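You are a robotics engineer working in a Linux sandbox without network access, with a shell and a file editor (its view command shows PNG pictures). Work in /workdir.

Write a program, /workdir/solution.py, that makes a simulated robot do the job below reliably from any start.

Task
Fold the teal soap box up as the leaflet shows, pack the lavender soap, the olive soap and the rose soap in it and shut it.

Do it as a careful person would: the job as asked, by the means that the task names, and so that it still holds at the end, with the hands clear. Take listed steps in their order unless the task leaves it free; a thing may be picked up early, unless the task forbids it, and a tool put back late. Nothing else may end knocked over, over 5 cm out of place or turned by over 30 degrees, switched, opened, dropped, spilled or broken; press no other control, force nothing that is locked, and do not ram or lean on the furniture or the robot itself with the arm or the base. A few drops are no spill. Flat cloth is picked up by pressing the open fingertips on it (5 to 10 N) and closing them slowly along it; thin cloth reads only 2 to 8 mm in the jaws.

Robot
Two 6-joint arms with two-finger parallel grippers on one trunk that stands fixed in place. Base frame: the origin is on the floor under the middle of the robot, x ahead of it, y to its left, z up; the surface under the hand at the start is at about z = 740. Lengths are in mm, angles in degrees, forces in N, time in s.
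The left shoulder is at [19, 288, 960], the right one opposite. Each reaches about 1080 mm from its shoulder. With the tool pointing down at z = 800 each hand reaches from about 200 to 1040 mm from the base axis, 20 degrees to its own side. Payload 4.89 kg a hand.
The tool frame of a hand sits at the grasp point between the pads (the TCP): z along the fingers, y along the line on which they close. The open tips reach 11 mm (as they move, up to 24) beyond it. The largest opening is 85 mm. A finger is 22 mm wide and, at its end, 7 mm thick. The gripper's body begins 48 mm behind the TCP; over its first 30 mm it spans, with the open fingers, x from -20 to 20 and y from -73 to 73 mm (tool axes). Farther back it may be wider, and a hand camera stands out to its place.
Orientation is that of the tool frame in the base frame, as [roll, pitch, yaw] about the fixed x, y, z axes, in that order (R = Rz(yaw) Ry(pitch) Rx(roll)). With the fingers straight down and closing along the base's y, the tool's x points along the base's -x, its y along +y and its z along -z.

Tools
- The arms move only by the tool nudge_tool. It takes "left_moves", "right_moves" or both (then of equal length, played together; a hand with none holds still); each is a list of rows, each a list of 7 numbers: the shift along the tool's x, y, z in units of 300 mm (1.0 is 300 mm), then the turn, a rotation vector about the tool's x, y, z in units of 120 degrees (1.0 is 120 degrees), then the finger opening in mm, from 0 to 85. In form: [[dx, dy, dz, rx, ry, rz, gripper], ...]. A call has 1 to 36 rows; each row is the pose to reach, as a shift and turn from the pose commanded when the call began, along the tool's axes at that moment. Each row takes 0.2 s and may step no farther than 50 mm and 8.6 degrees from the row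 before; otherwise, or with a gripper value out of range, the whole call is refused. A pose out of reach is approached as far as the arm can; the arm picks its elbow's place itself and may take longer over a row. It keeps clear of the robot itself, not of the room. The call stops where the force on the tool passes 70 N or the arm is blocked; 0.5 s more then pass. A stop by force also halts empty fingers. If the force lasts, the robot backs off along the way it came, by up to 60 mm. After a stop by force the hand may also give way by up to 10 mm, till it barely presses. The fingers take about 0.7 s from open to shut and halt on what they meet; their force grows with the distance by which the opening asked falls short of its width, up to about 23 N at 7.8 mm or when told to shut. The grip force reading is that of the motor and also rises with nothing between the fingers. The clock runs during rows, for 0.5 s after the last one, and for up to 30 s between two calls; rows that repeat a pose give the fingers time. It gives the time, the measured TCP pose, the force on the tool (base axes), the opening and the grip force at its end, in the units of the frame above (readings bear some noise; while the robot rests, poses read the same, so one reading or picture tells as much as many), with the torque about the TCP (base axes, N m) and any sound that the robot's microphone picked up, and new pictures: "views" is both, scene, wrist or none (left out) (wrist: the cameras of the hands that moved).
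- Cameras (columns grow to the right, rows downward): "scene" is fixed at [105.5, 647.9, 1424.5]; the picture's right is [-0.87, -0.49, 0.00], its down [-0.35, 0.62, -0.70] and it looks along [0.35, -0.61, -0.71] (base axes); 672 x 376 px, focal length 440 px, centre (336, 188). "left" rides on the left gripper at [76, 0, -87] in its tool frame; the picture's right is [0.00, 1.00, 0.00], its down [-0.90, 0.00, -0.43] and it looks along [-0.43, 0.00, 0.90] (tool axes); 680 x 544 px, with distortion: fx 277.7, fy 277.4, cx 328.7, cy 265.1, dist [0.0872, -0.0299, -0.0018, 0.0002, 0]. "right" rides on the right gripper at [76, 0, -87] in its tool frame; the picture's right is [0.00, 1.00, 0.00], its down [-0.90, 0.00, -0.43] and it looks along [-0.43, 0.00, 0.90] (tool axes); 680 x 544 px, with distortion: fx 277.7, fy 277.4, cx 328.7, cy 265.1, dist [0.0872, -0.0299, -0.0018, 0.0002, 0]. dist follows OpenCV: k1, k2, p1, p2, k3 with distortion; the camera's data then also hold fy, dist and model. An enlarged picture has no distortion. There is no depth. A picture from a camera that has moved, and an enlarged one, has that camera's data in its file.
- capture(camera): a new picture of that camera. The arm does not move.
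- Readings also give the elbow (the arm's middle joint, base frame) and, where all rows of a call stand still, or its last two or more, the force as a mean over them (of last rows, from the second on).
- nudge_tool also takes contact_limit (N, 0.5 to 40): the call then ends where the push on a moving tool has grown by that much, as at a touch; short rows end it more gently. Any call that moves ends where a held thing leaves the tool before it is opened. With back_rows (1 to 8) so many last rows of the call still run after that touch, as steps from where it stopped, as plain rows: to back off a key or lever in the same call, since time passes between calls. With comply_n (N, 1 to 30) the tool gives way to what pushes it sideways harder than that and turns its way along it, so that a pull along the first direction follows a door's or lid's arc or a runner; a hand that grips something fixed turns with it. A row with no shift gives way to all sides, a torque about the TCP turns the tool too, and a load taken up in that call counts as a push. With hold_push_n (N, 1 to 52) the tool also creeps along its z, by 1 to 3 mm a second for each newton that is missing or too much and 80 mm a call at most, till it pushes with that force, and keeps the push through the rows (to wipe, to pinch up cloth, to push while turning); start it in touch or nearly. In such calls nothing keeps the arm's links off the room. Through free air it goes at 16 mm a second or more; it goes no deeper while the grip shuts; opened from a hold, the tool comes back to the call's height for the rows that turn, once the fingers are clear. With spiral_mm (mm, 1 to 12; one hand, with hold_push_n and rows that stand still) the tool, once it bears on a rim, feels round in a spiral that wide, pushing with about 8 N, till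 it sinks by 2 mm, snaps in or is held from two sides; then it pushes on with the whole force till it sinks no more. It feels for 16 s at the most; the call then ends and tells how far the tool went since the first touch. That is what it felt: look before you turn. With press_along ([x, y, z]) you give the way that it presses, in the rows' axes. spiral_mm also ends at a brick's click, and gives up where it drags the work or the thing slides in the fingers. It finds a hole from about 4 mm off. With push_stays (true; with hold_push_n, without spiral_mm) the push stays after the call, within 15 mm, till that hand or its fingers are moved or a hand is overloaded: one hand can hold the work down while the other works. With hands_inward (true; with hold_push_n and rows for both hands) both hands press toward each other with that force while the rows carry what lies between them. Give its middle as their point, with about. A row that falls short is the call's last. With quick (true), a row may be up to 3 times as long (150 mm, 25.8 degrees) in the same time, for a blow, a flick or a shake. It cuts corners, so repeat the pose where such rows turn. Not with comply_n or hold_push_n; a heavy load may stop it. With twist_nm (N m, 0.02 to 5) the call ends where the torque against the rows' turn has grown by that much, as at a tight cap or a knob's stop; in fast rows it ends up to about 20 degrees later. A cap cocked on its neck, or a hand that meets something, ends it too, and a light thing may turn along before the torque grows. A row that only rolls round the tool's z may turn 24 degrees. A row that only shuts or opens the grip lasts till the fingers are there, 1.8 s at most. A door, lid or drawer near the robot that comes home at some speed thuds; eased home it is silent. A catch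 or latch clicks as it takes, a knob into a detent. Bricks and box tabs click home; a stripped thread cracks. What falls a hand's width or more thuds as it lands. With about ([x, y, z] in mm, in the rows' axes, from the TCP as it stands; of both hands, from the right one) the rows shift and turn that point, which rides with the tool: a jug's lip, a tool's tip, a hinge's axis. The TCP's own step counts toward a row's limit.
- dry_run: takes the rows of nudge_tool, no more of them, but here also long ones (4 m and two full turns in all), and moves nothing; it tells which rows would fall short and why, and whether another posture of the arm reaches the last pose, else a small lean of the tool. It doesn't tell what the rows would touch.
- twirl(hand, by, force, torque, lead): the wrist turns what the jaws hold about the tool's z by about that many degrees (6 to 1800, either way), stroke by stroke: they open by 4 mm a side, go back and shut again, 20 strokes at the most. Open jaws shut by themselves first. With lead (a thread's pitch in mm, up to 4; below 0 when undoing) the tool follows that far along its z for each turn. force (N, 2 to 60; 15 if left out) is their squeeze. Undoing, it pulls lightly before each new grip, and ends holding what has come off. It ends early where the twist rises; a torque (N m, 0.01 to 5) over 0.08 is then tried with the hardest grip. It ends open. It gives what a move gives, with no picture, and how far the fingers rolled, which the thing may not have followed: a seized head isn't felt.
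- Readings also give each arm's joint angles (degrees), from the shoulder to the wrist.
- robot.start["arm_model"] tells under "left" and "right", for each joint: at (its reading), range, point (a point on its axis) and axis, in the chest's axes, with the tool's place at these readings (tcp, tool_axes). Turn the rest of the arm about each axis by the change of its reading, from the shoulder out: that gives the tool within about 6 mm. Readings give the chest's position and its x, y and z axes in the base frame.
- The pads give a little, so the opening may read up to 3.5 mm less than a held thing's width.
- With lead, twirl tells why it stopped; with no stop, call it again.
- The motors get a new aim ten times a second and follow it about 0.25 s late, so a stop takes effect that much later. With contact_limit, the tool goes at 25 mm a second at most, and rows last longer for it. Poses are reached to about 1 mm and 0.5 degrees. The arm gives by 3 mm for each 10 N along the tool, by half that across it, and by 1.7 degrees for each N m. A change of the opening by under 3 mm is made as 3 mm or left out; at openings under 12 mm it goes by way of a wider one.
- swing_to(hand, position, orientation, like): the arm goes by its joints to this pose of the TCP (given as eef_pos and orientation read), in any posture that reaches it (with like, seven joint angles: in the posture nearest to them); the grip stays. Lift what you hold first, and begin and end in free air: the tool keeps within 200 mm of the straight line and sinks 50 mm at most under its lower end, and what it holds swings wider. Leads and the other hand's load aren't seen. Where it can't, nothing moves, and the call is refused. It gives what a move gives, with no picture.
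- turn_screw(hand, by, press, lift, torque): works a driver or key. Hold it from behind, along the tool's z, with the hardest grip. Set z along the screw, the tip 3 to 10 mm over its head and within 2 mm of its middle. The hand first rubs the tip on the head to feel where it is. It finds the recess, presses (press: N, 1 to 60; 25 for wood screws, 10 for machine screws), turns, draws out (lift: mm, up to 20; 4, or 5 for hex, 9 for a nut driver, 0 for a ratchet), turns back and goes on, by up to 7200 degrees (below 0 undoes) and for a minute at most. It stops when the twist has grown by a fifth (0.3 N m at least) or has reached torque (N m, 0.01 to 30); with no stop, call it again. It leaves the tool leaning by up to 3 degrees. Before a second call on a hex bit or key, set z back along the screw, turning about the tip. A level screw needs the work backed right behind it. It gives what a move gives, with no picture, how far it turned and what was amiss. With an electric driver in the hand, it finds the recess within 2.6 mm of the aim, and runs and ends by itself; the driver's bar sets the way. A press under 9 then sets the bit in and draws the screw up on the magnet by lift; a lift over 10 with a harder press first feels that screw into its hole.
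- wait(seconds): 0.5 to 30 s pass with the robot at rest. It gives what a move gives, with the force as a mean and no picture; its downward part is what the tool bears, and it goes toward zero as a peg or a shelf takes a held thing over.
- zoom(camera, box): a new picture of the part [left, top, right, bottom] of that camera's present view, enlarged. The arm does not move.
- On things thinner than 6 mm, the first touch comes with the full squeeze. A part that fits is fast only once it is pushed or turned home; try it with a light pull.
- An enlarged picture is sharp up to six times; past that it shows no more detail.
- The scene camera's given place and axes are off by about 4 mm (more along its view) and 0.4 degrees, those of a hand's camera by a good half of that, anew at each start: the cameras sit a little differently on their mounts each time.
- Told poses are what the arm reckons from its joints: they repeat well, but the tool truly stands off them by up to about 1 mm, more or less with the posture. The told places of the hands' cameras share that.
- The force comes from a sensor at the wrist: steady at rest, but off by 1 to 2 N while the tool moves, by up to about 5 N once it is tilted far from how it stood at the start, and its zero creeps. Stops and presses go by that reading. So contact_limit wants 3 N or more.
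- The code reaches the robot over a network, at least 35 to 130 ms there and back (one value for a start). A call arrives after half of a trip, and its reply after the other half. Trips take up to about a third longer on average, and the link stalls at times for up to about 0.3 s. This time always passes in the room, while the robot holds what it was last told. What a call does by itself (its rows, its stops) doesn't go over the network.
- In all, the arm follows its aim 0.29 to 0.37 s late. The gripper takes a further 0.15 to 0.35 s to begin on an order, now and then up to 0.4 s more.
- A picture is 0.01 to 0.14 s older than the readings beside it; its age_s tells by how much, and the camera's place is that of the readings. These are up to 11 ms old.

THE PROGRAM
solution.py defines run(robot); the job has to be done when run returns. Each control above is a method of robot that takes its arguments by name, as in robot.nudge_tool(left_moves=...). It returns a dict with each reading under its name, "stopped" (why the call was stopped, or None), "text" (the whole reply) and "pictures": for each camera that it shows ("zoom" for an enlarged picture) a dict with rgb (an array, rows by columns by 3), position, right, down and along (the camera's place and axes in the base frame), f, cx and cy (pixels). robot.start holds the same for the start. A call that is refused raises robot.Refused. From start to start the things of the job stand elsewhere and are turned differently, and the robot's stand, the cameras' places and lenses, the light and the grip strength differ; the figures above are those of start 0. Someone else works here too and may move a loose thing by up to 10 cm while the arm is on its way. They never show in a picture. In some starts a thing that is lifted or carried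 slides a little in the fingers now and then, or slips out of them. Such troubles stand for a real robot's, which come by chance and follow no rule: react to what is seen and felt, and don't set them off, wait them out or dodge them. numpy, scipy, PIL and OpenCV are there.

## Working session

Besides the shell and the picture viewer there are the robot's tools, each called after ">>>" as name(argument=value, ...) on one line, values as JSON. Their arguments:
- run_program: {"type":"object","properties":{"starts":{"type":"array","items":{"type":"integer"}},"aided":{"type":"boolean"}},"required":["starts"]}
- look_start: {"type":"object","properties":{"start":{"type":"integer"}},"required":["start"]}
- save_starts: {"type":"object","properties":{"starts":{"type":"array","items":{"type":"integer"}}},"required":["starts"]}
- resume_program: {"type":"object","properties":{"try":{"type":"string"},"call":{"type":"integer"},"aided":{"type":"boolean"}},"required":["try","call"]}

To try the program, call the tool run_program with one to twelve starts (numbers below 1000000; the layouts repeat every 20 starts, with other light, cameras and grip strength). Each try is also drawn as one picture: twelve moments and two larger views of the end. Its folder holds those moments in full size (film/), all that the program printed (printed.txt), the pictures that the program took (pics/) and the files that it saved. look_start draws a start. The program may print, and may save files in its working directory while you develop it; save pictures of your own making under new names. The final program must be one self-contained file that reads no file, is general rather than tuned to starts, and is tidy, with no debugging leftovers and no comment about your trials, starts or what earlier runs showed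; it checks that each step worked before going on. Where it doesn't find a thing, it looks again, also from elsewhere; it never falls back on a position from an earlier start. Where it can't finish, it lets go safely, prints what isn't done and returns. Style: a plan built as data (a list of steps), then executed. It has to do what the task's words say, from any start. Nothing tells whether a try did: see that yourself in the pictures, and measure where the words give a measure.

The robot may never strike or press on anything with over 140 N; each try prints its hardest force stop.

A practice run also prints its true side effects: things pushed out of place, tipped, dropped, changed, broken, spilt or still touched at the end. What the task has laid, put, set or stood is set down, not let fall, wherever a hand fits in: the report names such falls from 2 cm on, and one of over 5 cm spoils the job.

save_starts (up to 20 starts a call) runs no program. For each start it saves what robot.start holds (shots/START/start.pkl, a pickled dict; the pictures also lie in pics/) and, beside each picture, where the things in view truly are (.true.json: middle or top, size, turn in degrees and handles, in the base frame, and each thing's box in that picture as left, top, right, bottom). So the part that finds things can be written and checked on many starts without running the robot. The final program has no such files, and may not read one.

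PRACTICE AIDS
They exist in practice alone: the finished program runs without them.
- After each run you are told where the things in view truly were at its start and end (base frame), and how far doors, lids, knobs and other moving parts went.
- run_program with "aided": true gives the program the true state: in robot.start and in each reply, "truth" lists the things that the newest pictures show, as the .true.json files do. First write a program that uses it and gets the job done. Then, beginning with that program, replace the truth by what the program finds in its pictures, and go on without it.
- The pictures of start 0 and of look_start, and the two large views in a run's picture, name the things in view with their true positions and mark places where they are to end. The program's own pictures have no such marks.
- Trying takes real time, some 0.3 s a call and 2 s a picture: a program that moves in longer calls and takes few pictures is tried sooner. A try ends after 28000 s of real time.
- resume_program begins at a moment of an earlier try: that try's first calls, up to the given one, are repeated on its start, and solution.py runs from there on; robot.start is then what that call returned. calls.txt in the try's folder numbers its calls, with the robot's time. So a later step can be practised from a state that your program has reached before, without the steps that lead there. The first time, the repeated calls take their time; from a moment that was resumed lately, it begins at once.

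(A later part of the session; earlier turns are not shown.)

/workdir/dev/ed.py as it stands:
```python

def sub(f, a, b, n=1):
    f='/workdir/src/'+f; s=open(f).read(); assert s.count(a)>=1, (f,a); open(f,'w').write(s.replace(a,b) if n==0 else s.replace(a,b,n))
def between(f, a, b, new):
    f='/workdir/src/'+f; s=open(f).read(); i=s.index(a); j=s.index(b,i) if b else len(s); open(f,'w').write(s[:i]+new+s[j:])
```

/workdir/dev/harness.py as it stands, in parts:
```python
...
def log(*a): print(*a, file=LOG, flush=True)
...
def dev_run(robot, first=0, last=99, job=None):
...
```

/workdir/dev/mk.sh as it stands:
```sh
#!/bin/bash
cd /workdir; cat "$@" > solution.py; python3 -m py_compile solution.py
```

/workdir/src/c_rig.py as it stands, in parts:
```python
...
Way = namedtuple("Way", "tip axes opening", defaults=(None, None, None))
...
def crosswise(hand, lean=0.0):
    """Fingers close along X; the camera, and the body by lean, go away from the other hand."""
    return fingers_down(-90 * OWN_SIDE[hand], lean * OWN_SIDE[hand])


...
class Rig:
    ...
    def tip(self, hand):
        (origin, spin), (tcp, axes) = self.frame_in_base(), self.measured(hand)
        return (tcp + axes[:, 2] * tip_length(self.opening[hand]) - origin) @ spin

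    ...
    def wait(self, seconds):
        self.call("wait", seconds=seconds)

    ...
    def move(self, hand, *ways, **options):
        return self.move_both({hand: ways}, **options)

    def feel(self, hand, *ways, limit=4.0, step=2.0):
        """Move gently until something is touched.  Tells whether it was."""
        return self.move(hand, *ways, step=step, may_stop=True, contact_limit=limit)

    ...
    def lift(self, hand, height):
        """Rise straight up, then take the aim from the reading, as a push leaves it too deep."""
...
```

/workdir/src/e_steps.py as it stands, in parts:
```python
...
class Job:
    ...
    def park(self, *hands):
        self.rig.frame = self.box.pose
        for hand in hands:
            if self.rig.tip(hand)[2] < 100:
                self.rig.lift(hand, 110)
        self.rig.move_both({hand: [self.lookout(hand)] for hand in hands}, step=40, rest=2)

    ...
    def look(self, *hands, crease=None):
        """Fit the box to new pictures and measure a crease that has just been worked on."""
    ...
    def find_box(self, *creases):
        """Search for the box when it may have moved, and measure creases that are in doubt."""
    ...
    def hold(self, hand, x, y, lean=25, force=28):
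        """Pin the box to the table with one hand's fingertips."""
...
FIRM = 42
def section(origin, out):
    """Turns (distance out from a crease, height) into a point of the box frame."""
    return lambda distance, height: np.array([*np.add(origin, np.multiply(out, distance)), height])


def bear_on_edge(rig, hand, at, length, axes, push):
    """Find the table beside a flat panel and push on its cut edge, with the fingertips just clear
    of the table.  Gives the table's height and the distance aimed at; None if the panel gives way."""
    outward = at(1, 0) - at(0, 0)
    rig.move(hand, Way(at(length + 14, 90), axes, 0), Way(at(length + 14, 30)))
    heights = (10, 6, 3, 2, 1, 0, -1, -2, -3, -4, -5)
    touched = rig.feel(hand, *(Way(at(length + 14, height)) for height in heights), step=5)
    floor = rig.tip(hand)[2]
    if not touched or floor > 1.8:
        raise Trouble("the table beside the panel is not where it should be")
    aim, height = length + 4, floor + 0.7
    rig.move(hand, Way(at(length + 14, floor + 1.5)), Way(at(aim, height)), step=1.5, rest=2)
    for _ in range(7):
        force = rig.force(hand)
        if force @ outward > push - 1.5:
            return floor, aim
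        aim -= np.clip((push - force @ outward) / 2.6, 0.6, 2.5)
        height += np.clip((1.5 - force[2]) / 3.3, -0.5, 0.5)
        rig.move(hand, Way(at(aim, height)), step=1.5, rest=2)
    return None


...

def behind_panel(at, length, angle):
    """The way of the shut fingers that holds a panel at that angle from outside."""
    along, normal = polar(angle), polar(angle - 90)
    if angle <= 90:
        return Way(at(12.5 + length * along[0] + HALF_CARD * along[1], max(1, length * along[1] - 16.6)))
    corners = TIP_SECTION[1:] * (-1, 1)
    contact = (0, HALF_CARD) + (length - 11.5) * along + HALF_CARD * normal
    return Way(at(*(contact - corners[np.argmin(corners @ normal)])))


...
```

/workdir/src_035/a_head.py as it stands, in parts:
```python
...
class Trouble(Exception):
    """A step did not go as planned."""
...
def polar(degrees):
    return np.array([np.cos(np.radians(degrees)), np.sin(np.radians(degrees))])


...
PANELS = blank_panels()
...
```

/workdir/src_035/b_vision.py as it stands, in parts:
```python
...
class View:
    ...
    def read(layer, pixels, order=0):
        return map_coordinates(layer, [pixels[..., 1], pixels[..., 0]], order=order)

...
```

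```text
truly, at the end (base frame, mm): teal soap box middle [520.0, 174.0, 741.0], turned 28.0 degrees; lavender soap middle [558.0, -86.0, 749.0], turned 15.0 degrees; teal soap box inside top [519.0, 176.0, 743.0], turned 28.0 degrees; olive soap middle [424.0, -76.0, 749.0], turned -166.0 degrees; teal soap box front wall middle [563.0, 91.0, 741.0], turned to 0.0 degrees (shut 90.0, open 0.0); teal soap box wall top middle [575.0, 68.0, 742.0], turned to -0.0 degrees (shut 90.0, open 0.0); teal soap box inner wall middle [587.0, 45.0, 742.0], turned to -0.0 degrees (shut 90.0, open 0.0); teal soap box left side middle [410.0, 117.0, 742.0], turned to 0.0 degrees (shut 90.0, open 0.0); teal soap box left front ear middle [454.0, 31.0, 742.0], turned to 0.0 degrees (shut 90.0, open 0.0); teal soap box back wall middle [476.0, 258.0, 741.0], turned to 0.0 degrees (shut 90.0, open 0.0); teal soap box right side middle [630.0, 232.0, 741.0], turned to 0.0 degrees (shut 90.0, open 0.0); teal soap box right front ear middle [674.0, 146.0, 742.0], turned to 0.3 degrees (shut 90.0, open 0.0); teal soap box left back ear middle [367.0, 200.0, 742.0], turned to 0.0 degrees (shut 90.0, open 0.0); teal soap box right back ear middle [586.0, 315.0, 742.0], turned to 0.6 degrees (shut 90.0, open 0.0); teal soap box lid middle [435.0, 337.0, 741.0], turned to -0.0 degrees (shut 90.0, open 0.0); teal soap box left lid wing middle [333.0, 287.0, 742.0], turned to 0.0 degrees (shut 90.0, open 0.0)
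truly, parts that move: teal soap box right back ear turns from 90 (shut) to 0 (open) degrees: 0 at the start, 0 to 0.6 on the way, 0.6 at the end; teal soap box right side turns from 90 (shut) to 0 (open) degrees: 0 at the start, 0 to 0 on the way, 0 at the end; teal soap box back wall turns from 90 (shut) to 0 (open) degrees: -0 at the start, -0 to -0 on the way, 0 at the end; teal soap box right lid wing turns from 90 (shut) to 0 (open) degrees: 0 at the start, 0 to 0 on the way, 0 at the end; teal soap box lid turns from 90 (shut) to 0 (open) degrees: -0 at the start, -0 to -0 on the way, -0 at the end; teal soap box right front ear turns from 90 (shut) to 0 (open) degrees: -0 at the start, -0 to 0.3 on the way, 0.3 at the end; teal soap box front wall turns from 90 (shut) to 0 (open) degrees: -0 at the start, -0 to -0 on the way, 0 at the end; teal soap box wall top turns from 90 (shut) to 0 (open) degrees: -0 at the start, -0 to -0 on the way, -0 at the end
fold one side up: the far side rests at 45 degrees
fold one side up: the far side rests at 42 degrees
fold one side up: the far side rests at 45 degrees
fold one side up: the far side rests at 45 degrees

start 30: the program ran to its end; ended at 816 s after 323 calls; force stops 0; side effects: none; picture: runs/036_start30/film.png
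truly, at the start (base frame, mm): teal soap box middle [445.0, -35.0, 741.0], turned 0.0 degrees; lavender soap middle [360.0, -290.0, 749.0], turned 50.0 degrees; teal soap box inside top [445.0, -33.0, 743.0], turned 0.0 degrees; olive soap middle [611.0, -320.0, 749.0], turned 108.0 degrees; rose soap middle [611.0, -222.0, 749.0], turned -158.0 degrees; box leaflet middle [745.0, 173.0, 873.0], turned -97.0 degrees; teal soap box right back ear middle [570.0, 58.0, 741.0], turned to 0.0 degrees (shut 90.0, open 0.0); teal soap box right lid wing middle [561.0, 151.0, 741.0], turned to 0.0 degrees (shut 90.0, open 0.0); teal soap box back wall middle [446.0, 60.0, 741.0], turned to -0.0 degrees (shut 90.0, open 0.0); teal soap box lid middle [447.0, 149.0, 741.0], turned to -0.0 degrees (shut 90.0, open 0.0); teal soap box right side middle [570.0, -36.0, 741.0], turned to 0.0 degrees (shut 90.0, open 0.0); teal soap box lid flap middle [448.0, 233.0, 741.0], turned to 0.0 degrees (shut 90.0, open 0.0); teal soap box left lid wing middle [333.0, 152.0, 741.0], turned to 0.0 degrees (shut 90.0, open 0.0); teal soap box left back ear middle [322.0, 60.0, 741.0], turned to 0.0 degrees (shut 90.0, open 0.0); teal soap box right front ear middle [569.0, -132.0, 741.0], turned to -0.0 degrees (shut 90.0, open 0.0); teal soap box front wall middle [445.0, -129.0, 741.0], turned to -0.0 degrees (shut 90.0, open 0.0)
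truly, at the end (base frame, mm): teal soap box middle [426.0, 121.0, 742.0], turned -20.0 degrees; lavender soap middle [360.0, -290.0, 749.0], turned 50.0 degrees; teal soap box inside top [427.0, 123.0, 743.0], turned -20.0 degrees; olive soap middle [611.0, -320.0, 749.0], turned 108.0 degrees; rose soap middle [611.0, -222.0, 749.0], turned -158.0 degrees; teal soap box inner wall middle [376.0, -15.0, 742.0], turned to 0.0 degrees (shut 90.0, open 0.0); teal soap box lid middle [490.0, 293.0, 742.0], turned to -0.0 degrees (shut 90.0, open 0.0); teal soap box wall top middle [385.0, 8.0, 742.0], turned to -0.0 degrees (shut 90.0, open 0.0); teal soap box right front ear middle [473.0, 32.0, 767.0], turned to 91.4 degrees (shut 90.0, open 0.0); teal soap box left front ear middle [333.0, 84.0, 766.0], turned to 91.1 degrees (shut 90.0, open 0.0); teal soap box lid flap middle [519.0, 372.0, 741.0], turned to 0.0 degrees (shut 90.0, open 0.0); teal soap box front wall middle [394.0, 33.0, 742.0], turned to 0.0 degrees (shut 90.0, open 0.0); teal soap box back wall middle [459.0, 210.0, 742.0], turned to 0.0 degrees (shut 90.0, open 0.0); teal soap box left back ear middle [377.0, 212.0, 766.0], turned to 90.4 degrees (shut 90.0, open 0.0); teal soap box left lid wing middle [384.0, 335.0, 742.0], turned to 0.0 degrees (shut 90.0, open 0.0); teal soap box right back ear middle [523.0, 158.0, 766.0], turned to 90.4 degrees (shut 90.0, open 0.0)
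truly, parts that move: teal soap box right back ear turns from 90 (shut) to 0 (open) degrees: 0 at the start, -27.9 to 154.4 on the way, 90.4 at the end; teal soap box right lid wing turns from 90 (shut) to 0 (open) degrees: 0 at the start, 0 to 0 on the way, 0 at the end; teal soap box back wall turns from 90 (shut) to 0 (open) degrees: -0 at the start, -0 to -0 on the way, 0 at the end; teal soap box lid turns from 90 (shut) to 0 (open) degrees: -0 at the start, -0 to -0 on the way, -0 at the end; teal soap box right side turns from 90 (shut) to 0 (open) degrees: 0 at the start, 0 to 146.3 on the way, 84.8 at the end; teal soap box lid flap turns from 90 (shut) to 0 (open) degrees: 0 at the start, 0 to 0 on the way, 0 at the end; teal soap box left lid wing turns from 90 (shut) to 0 (open) degrees: 0 at the start, 0 to 0 on the way, 0 at the end; teal soap box left back ear turns from 90 (shut) to 0 (open) degrees: 0 at the start, -29.2 to 153.8 on the way, 90.4 at the end
fold the other side up: the far side rests at 2 degrees
raise the front wall: the front wall has not come up
raise the front wall: the front wall has not come up
raise the front wall: the front wall has not come up
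raise the front wall: the front wall has not come up

start 31: the program ran to its end; ended at 774 s after 313 calls; force stops 0; side effects: wr gift box is still touched; picture: runs/036_start31/film.png
truly, at the start (base frame, mm): teal soap box middle [444.0, 170.0, 741.0], turned 0.0 degrees; teal soap box inside top [444.0, 172.0, 743.0], turned 0.0 degrees; olive soap middle [503.0, -140.0, 749.0], turned 78.0 degrees; rose soap middle [415.0, -69.0, 749.0], turned -143.0 degrees; box leaflet middle [767.0, 224.0, 873.0], turned -73.0 degrees; teal soap box right lid wing middle [559.0, 356.0, 741.0], turned to 0.0 degrees (shut 90.0, open 0.0); teal soap box right back ear middle [569.0, 264.0, 741.0], turned to 0.0 degrees (shut 90.0, open 0.0); teal soap box right side middle [569.0, 170.0, 741.0], turned to 0.0 degrees (shut 90.0, open 0.0); teal soap box lid middle [445.0, 353.0, 741.0], turned to -0.0 degrees (shut 90.0, open 0.0); teal soap box lid flap middle [445.0, 438.0, 741.0], turned to 0.0 degrees (shut 90.0, open 0.0); teal soap box back wall middle [445.0, 264.0, 741.0], turned to -0.0 degrees (shut 90.0, open 0.0); teal soap box right front ear middle [568.0, 73.0, 741.0], turned to -0.0 degrees (shut 90.0, open 0.0); teal soap box left lid wing middle [331.0, 357.0, 741.0], turned to 0.0 degrees (shut 90.0, open 0.0); teal soap box left back ear middle [321.0, 264.0, 741.0], turned to 0.0 degrees (shut 90.0, open 0.0); teal soap box front wall middle [444.0, 76.0, 741.0], turned to -0.0 degrees (shut 90.0, open 0.0)
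truly, at the end (base frame, mm): teal soap box middle [449.0, 172.0, 741.0], turned -1.0 degrees; lavender soap middle [320.0, -171.0, 749.0], turned 114.0 degrees; teal soap box inside top [449.0, 174.0, 743.0], turned -1.0 degrees; olive soap middle [503.0, -140.0, 749.0], turned 78.0 degrees; rose soap middle [415.0, -69.0, 749.0], turned -143.0 degrees; teal soap box front wall middle [448.0, 78.0, 741.0], turned to 0.0 degrees (shut 90.0, open 0.0); teal soap box wall top middle [448.0, 52.0, 742.0], turned to -0.0 degrees (shut 90.0, open 0.0); teal soap box inner wall middle [448.0, 27.0, 742.0], turned to -0.0 degrees (shut 90.0, open 0.0); teal soap box left side middle [325.0, 174.0, 742.0], turned to 0.0 degrees (shut 90.0, open 0.0); teal soap box left front ear middle [324.0, 77.0, 742.0], turned to 0.0 degrees (shut 90.0, open 0.0); teal soap box back wall middle [451.0, 267.0, 741.0], turned to 0.0 degrees (shut 90.0, open 0.0); teal soap box right side middle [574.0, 171.0, 741.0], turned to 0.0 degrees (shut 90.0, open 0.0); teal soap box right front ear middle [572.0, 74.0, 742.0], turned to 0.7 degrees (shut 90.0, open 0.0); teal soap box left back ear middle [327.0, 268.0, 742.0], turned to 0.0 degrees (shut 90.0, open 0.0); teal soap box right back ear middle [575.0, 264.0, 742.0], turned to 1.0 degrees (shut 90.0, open 0.0); teal soap box lid middle [452.0, 356.0, 741.0], turned to -0.0 degrees (shut 90.0, open 0.0)
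truly, parts that move: teal soap box right lid wing turns from 90 (shut) to 0 (open) degrees: 0 at the start, 0 to 0 on the way, -0 at the end; teal soap box right back ear turns from 90 (shut) to 0 (open) degrees: 0 at the start, 0 to 1 on the way, 1 at the end; teal soap box right side turns from 90 (shut) to 0 (open) degrees: 0 at the start, 0 to 0 on the way, 0 at the end; teal soap box lid turns from 90 (shut) to 0 (open) degrees: -0 at the start, -0 to -0 on the way, -0 at the end; teal soap box lid flap turns from 90 (shut) to 0 (open) degrees: 0 at the start, 0 to 0 on the way, 0 at the end; teal soap box back wall turns from 90 (shut) to 0 (open) degrees: -0 at the start, -0 to -0 on the way, 0 at the end; teal soap box right front ear turns from 90 (shut) to 0 (open) degrees: -0 at the start, -0 to 0.7 on the way, 0.7 at the end; teal soap box left lid wing turns from 90 (shut) to 0 (open) degrees: 0 at the start, 0 to 0 on the way, 0 at the end
fold one side up: the far side rests at 45 degrees
fold one side up: the far side rests at 45 degrees
fold one side up: the far side rests at 44 degrees
fold one side up: the far side rests at 45 degrees

start 33: the program ran to its end; ended at 988 s after 415 calls; force stops 1, the hardest at 70 N; side effects: wr gift box is still touched; picture: runs/036_start33/film.png
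truly, at the start (base frame, mm): teal soap box middle [361.0, 157.0, 741.0], turned -19.0 degrees; lavender soap middle [344.0, -122.0, 749.0], turned 81.0 degrees; teal soap box inside top [361.0, 159.0, 743.0], turned -19.0 degrees; olive soap middle [328.0, -266.0, 749.0], turned -106.0 degrees; rose soap middle [539.0, -142.0, 749.0], turned 172.0 degrees; teal soap box right back ear middle [509.0, 204.0, 741.0], turned to 0.0 degrees (shut 90.0, open 0.0); teal soap box right lid wing middle [530.0, 295.0, 741.0], turned to 0.0 degrees (shut 90.0, open 0.0); teal soap box back wall middle [392.0, 246.0, 741.0], turned to -0.0 degrees (shut 90.0, open 0.0); box leaflet middle [724.0, 51.0, 873.0], turned -88.0 degrees; teal soap box right side middle [478.0, 116.0, 741.0], turned to 0.0 degrees (shut 90.0, open 0.0); teal soap box lid middle [422.0, 330.0, 741.0], turned to 0.0 degrees (shut 90.0, open 0.0); teal soap box lid flap middle [450.0, 410.0, 741.0], turned to 0.0 degrees (shut 90.0, open 0.0); teal soap box right front ear middle [446.0, 25.0, 741.0], turned to -0.0 degrees (shut 90.0, open 0.0); teal soap box left lid wing middle [316.0, 371.0, 741.0], turned to 0.0 degrees (shut 90.0, open 0.0); teal soap box left back ear middle [275.0, 287.0, 741.0], turned to 0.0 degrees (shut 90.0, open 0.0); teal soap box front wall middle [329.0, 68.0, 741.0], turned to -0.0 degrees (shut 90.0, open 0.0)
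truly, at the end (base frame, mm): teal soap box middle [389.0, 115.0, 741.0], turned -29.0 degrees; lavender soap middle [344.0, -122.0, 749.0], turned 81.0 degrees; teal soap box inside top [390.0, 116.0, 743.0], turned -29.0 degrees; olive soap middle [328.0, -266.0, 749.0], turned -106.0 degrees; rose soap middle [539.0, -142.0, 749.0], turned 172.0 degrees; teal soap box front wall middle [343.0, 33.0, 742.0], turned to 0.0 degrees (shut 90.0, open 0.0); teal soap box wall top middle [330.0, 10.0, 742.0], turned to -0.0 degrees (shut 90.0, open 0.0); teal soap box right side middle [479.0, 64.0, 764.0], turned to 86.8 degrees (shut 90.0, open 0.0); teal soap box right front ear middle [437.0, -22.0, 764.0], turned to -12.9 degrees (shut 90.0, open 0.0); teal soap box inner wall middle [318.0, -12.0, 742.0], turned to -0.0 degrees (shut 90.0, open 0.0); teal soap box back wall middle [435.0, 197.0, 741.0], turned to 0.0 degrees (shut 90.0, open 0.0); teal soap box left side middle [281.0, 176.0, 741.0], turned to 0.0 degrees (shut 90.0, open 0.0); teal soap box left front ear middle [233.0, 91.0, 742.0], turned to 0.6 degrees (shut 90.0, open 0.0); teal soap box right back ear middle [529.0, 143.0, 764.0], turned to -12.9 degrees (shut 90.0, open 0.0); teal soap box left back ear middle [327.0, 257.0, 742.0], turned to 0.8 degrees (shut 90.0, open 0.0); teal soap box lid middle [479.0, 275.0, 741.0], turned to -0.0 degrees (shut 90.0, open 0.0)
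truly, parts that move: teal soap box right back ear turns from 90 (shut) to 0 (open) degrees: 0 at the start, -28.2 to 0.9 on the way, -12.9 at the end; teal soap box right lid wing turns from 90 (shut) to 0 (open) degrees: 0 at the start, 0 to 0 on the way, 0 at the end; teal soap box back wall turns from 90 (shut) to 0 (open) degrees: -0 at the start, -0.3 to -0 on the way, 0 at the end; teal soap box right side turns from 90 (shut) to 0 (open) degrees: 0 at the start, 0 to 146.7 on the way, 86.8 at the end; teal soap box lid turns from 90 (shut) to 0 (open) degrees: 0 at the start, 0 to 0.2 on the way, -0 at the end; teal soap box lid flap turns from 90 (shut) to 0 (open) degrees: 0 at the start, 0 to 0 on the way, 0 at the end; teal soap box right front ear turns from 90 (shut) to 0 (open) degrees: -0 at the start, -28.2 to 0.6 on the way, -12.9 at the end; teal soap box left lid wing turns from 90 (shut) to 0 (open) degrees: 0 at the start, 0 to 0 on the way, 0 at the end
fold one side up: the far side rests at 45 degrees
fold the other side up: a move ended early (stopped in row 4 (left hand): the force on the tool passed its limit at 70 N (the readings are from after the stop); the commanded pose is now the measured one)
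fold the other side up: the near side rests at 43 degrees
fold the other side up: the near side rests at 43 degrees
fold the other side up: the near side rests at 2 degrees

start 35: the program ran to its end; ended at 756 s after 302 calls; force stops 0; side effects: none; picture: runs/036_start35/film.png
truly, at the start (base frame, mm): teal soap box middle [475.0, 259.0, 741.0], turned 15.0 degrees; lavender soap middle [327.0, -66.0, 749.0], turned 169.0 degrees; teal soap box inside top [475.0, 260.0, 743.0], turned 15.0 degrees; olive soap middle [365.0, -239.0, 749.0], turned -33.0 degrees; rose soap middle [440.0, 19.0, 749.0], turned 112.0 degrees; teal soap box right lid wing middle [538.0, 468.0, 741.0], turned to 0.0 degrees (shut 90.0, open 0.0); teal soap box right back ear middle [571.0, 381.0, 741.0], turned to 0.0 degrees (shut 90.0, open 0.0); teal soap box lid middle [429.0, 436.0, 741.0], turned to 0.0 degrees (shut 90.0, open 0.0); teal soap box back wall middle [451.0, 350.0, 741.0], turned to -0.0 degrees (shut 90.0, open 0.0); teal soap box right side middle [595.0, 290.0, 741.0], turned to 0.0 degrees (shut 90.0, open 0.0); teal soap box lid flap middle [407.0, 518.0, 741.0], turned to 0.0 degrees (shut 90.0, open 0.0); teal soap box right front ear middle [620.0, 196.0, 741.0], turned to -0.0 degrees (shut 90.0, open 0.0); teal soap box left lid wing middle [318.0, 410.0, 741.0], turned to 0.0 degrees (shut 90.0, open 0.0); teal soap box left back ear middle [332.0, 318.0, 741.0], turned to 0.0 degrees (shut 90.0, open 0.0); teal soap box front wall middle [499.0, 167.0, 741.0], turned to -0.0 degrees (shut 90.0, open 0.0); teal soap box left side middle [355.0, 227.0, 741.0], turned to 0.0 degrees (shut 90.0, open 0.0)
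truly, at the end (base frame, mm): teal soap box middle [502.0, 284.0, 742.0], turned -2.0 degrees; lavender soap middle [327.0, -66.0, 749.0], turned 169.0 degrees; teal soap box inside top [502.0, 285.0, 743.0], turned -2.0 degrees; olive soap middle [365.0, -239.0, 749.0], turned -33.0 degrees; rose soap middle [440.0, 19.0, 749.0], turned 112.0 degrees; teal soap box inner wall middle [497.0, 138.0, 742.0], turned to 0.0 degrees (shut 90.0, open 0.0); teal soap box lid middle [509.0, 467.0, 742.0], turned to -0.0 degrees (shut 90.0, open 0.0); teal soap box wall top middle [498.0, 164.0, 742.0], turned to -0.0 degrees (shut 90.0, open 0.0); teal soap box right front ear middle [575.0, 213.0, 766.0], turned to 90.1 degrees (shut 90.0, open 0.0); teal soap box left front ear middle [425.0, 218.0, 766.0], turned to 90.1 degrees (shut 90.0, open 0.0); teal soap box lid flap middle [512.0, 551.0, 741.0], turned to 0.0 degrees (shut 90.0, open 0.0); teal soap box front wall middle [499.0, 190.0, 742.0], turned to 0.0 degrees (shut 90.0, open 0.0); teal soap box back wall middle [506.0, 378.0, 742.0], turned to -0.0 degrees (shut 90.0, open 0.0); teal soap box left back ear middle [427.0, 355.0, 766.0], turned to 90.2 degrees (shut 90.0, open 0.0); teal soap box left lid wing middle [395.0, 474.0, 742.0], turned to 0.0 degrees (shut 90.0, open 0.0); teal soap box right back ear middle [583.0, 349.0, 766.0], turned to 89.9 degrees (shut 90.0, open 0.0)
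truly, parts that move: teal soap box right lid wing turns from 90 (shut) to 0 (open) degrees: 0 at the start, 0 to 0 on the way, 0 at the end; teal soap box right back ear turns from 90 (shut) to 0 (open) degrees: 0 at the start, -28.4 to 153.1 on the way, 89.9 at the end; teal soap box lid turns from 90 (shut) to 0 (open) degrees: 0 at the start, 0 to 0.1 on the way, -0 at the end; teal soap box back wall turns from 90 (shut) to 0 (open) degrees: -0 at the start, -0.1 to -0 on the way, -0 at the end; teal soap box right side turns from 90 (shut) to 0 (open) degrees: 0 at the start, 0 to 146.7 on the way, 85.3 at the end; teal soap box lid flap turns from 90 (shut) to 0 (open) degrees: 0 at the start, 0 to 0 on the way, 0 at the end; teal soap box right front ear turns from 90 (shut) to 0 (open) degrees: -0 at the start, -28.4 to 153.3 on the way, 90.1 at the end; teal soap box left lid wing turns from 90 (shut) to 0 (open) degrees: 0 at the start, 0 to 0 on the way, 0 at the end
fold one side up: the far side rests at 45 degrees
raise the front wall: the front wall has not come up
raise the front wall: the front wall has not come up
raise the front wall: the front wall has not come up
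raise the front wall: the front wall has not come up
```

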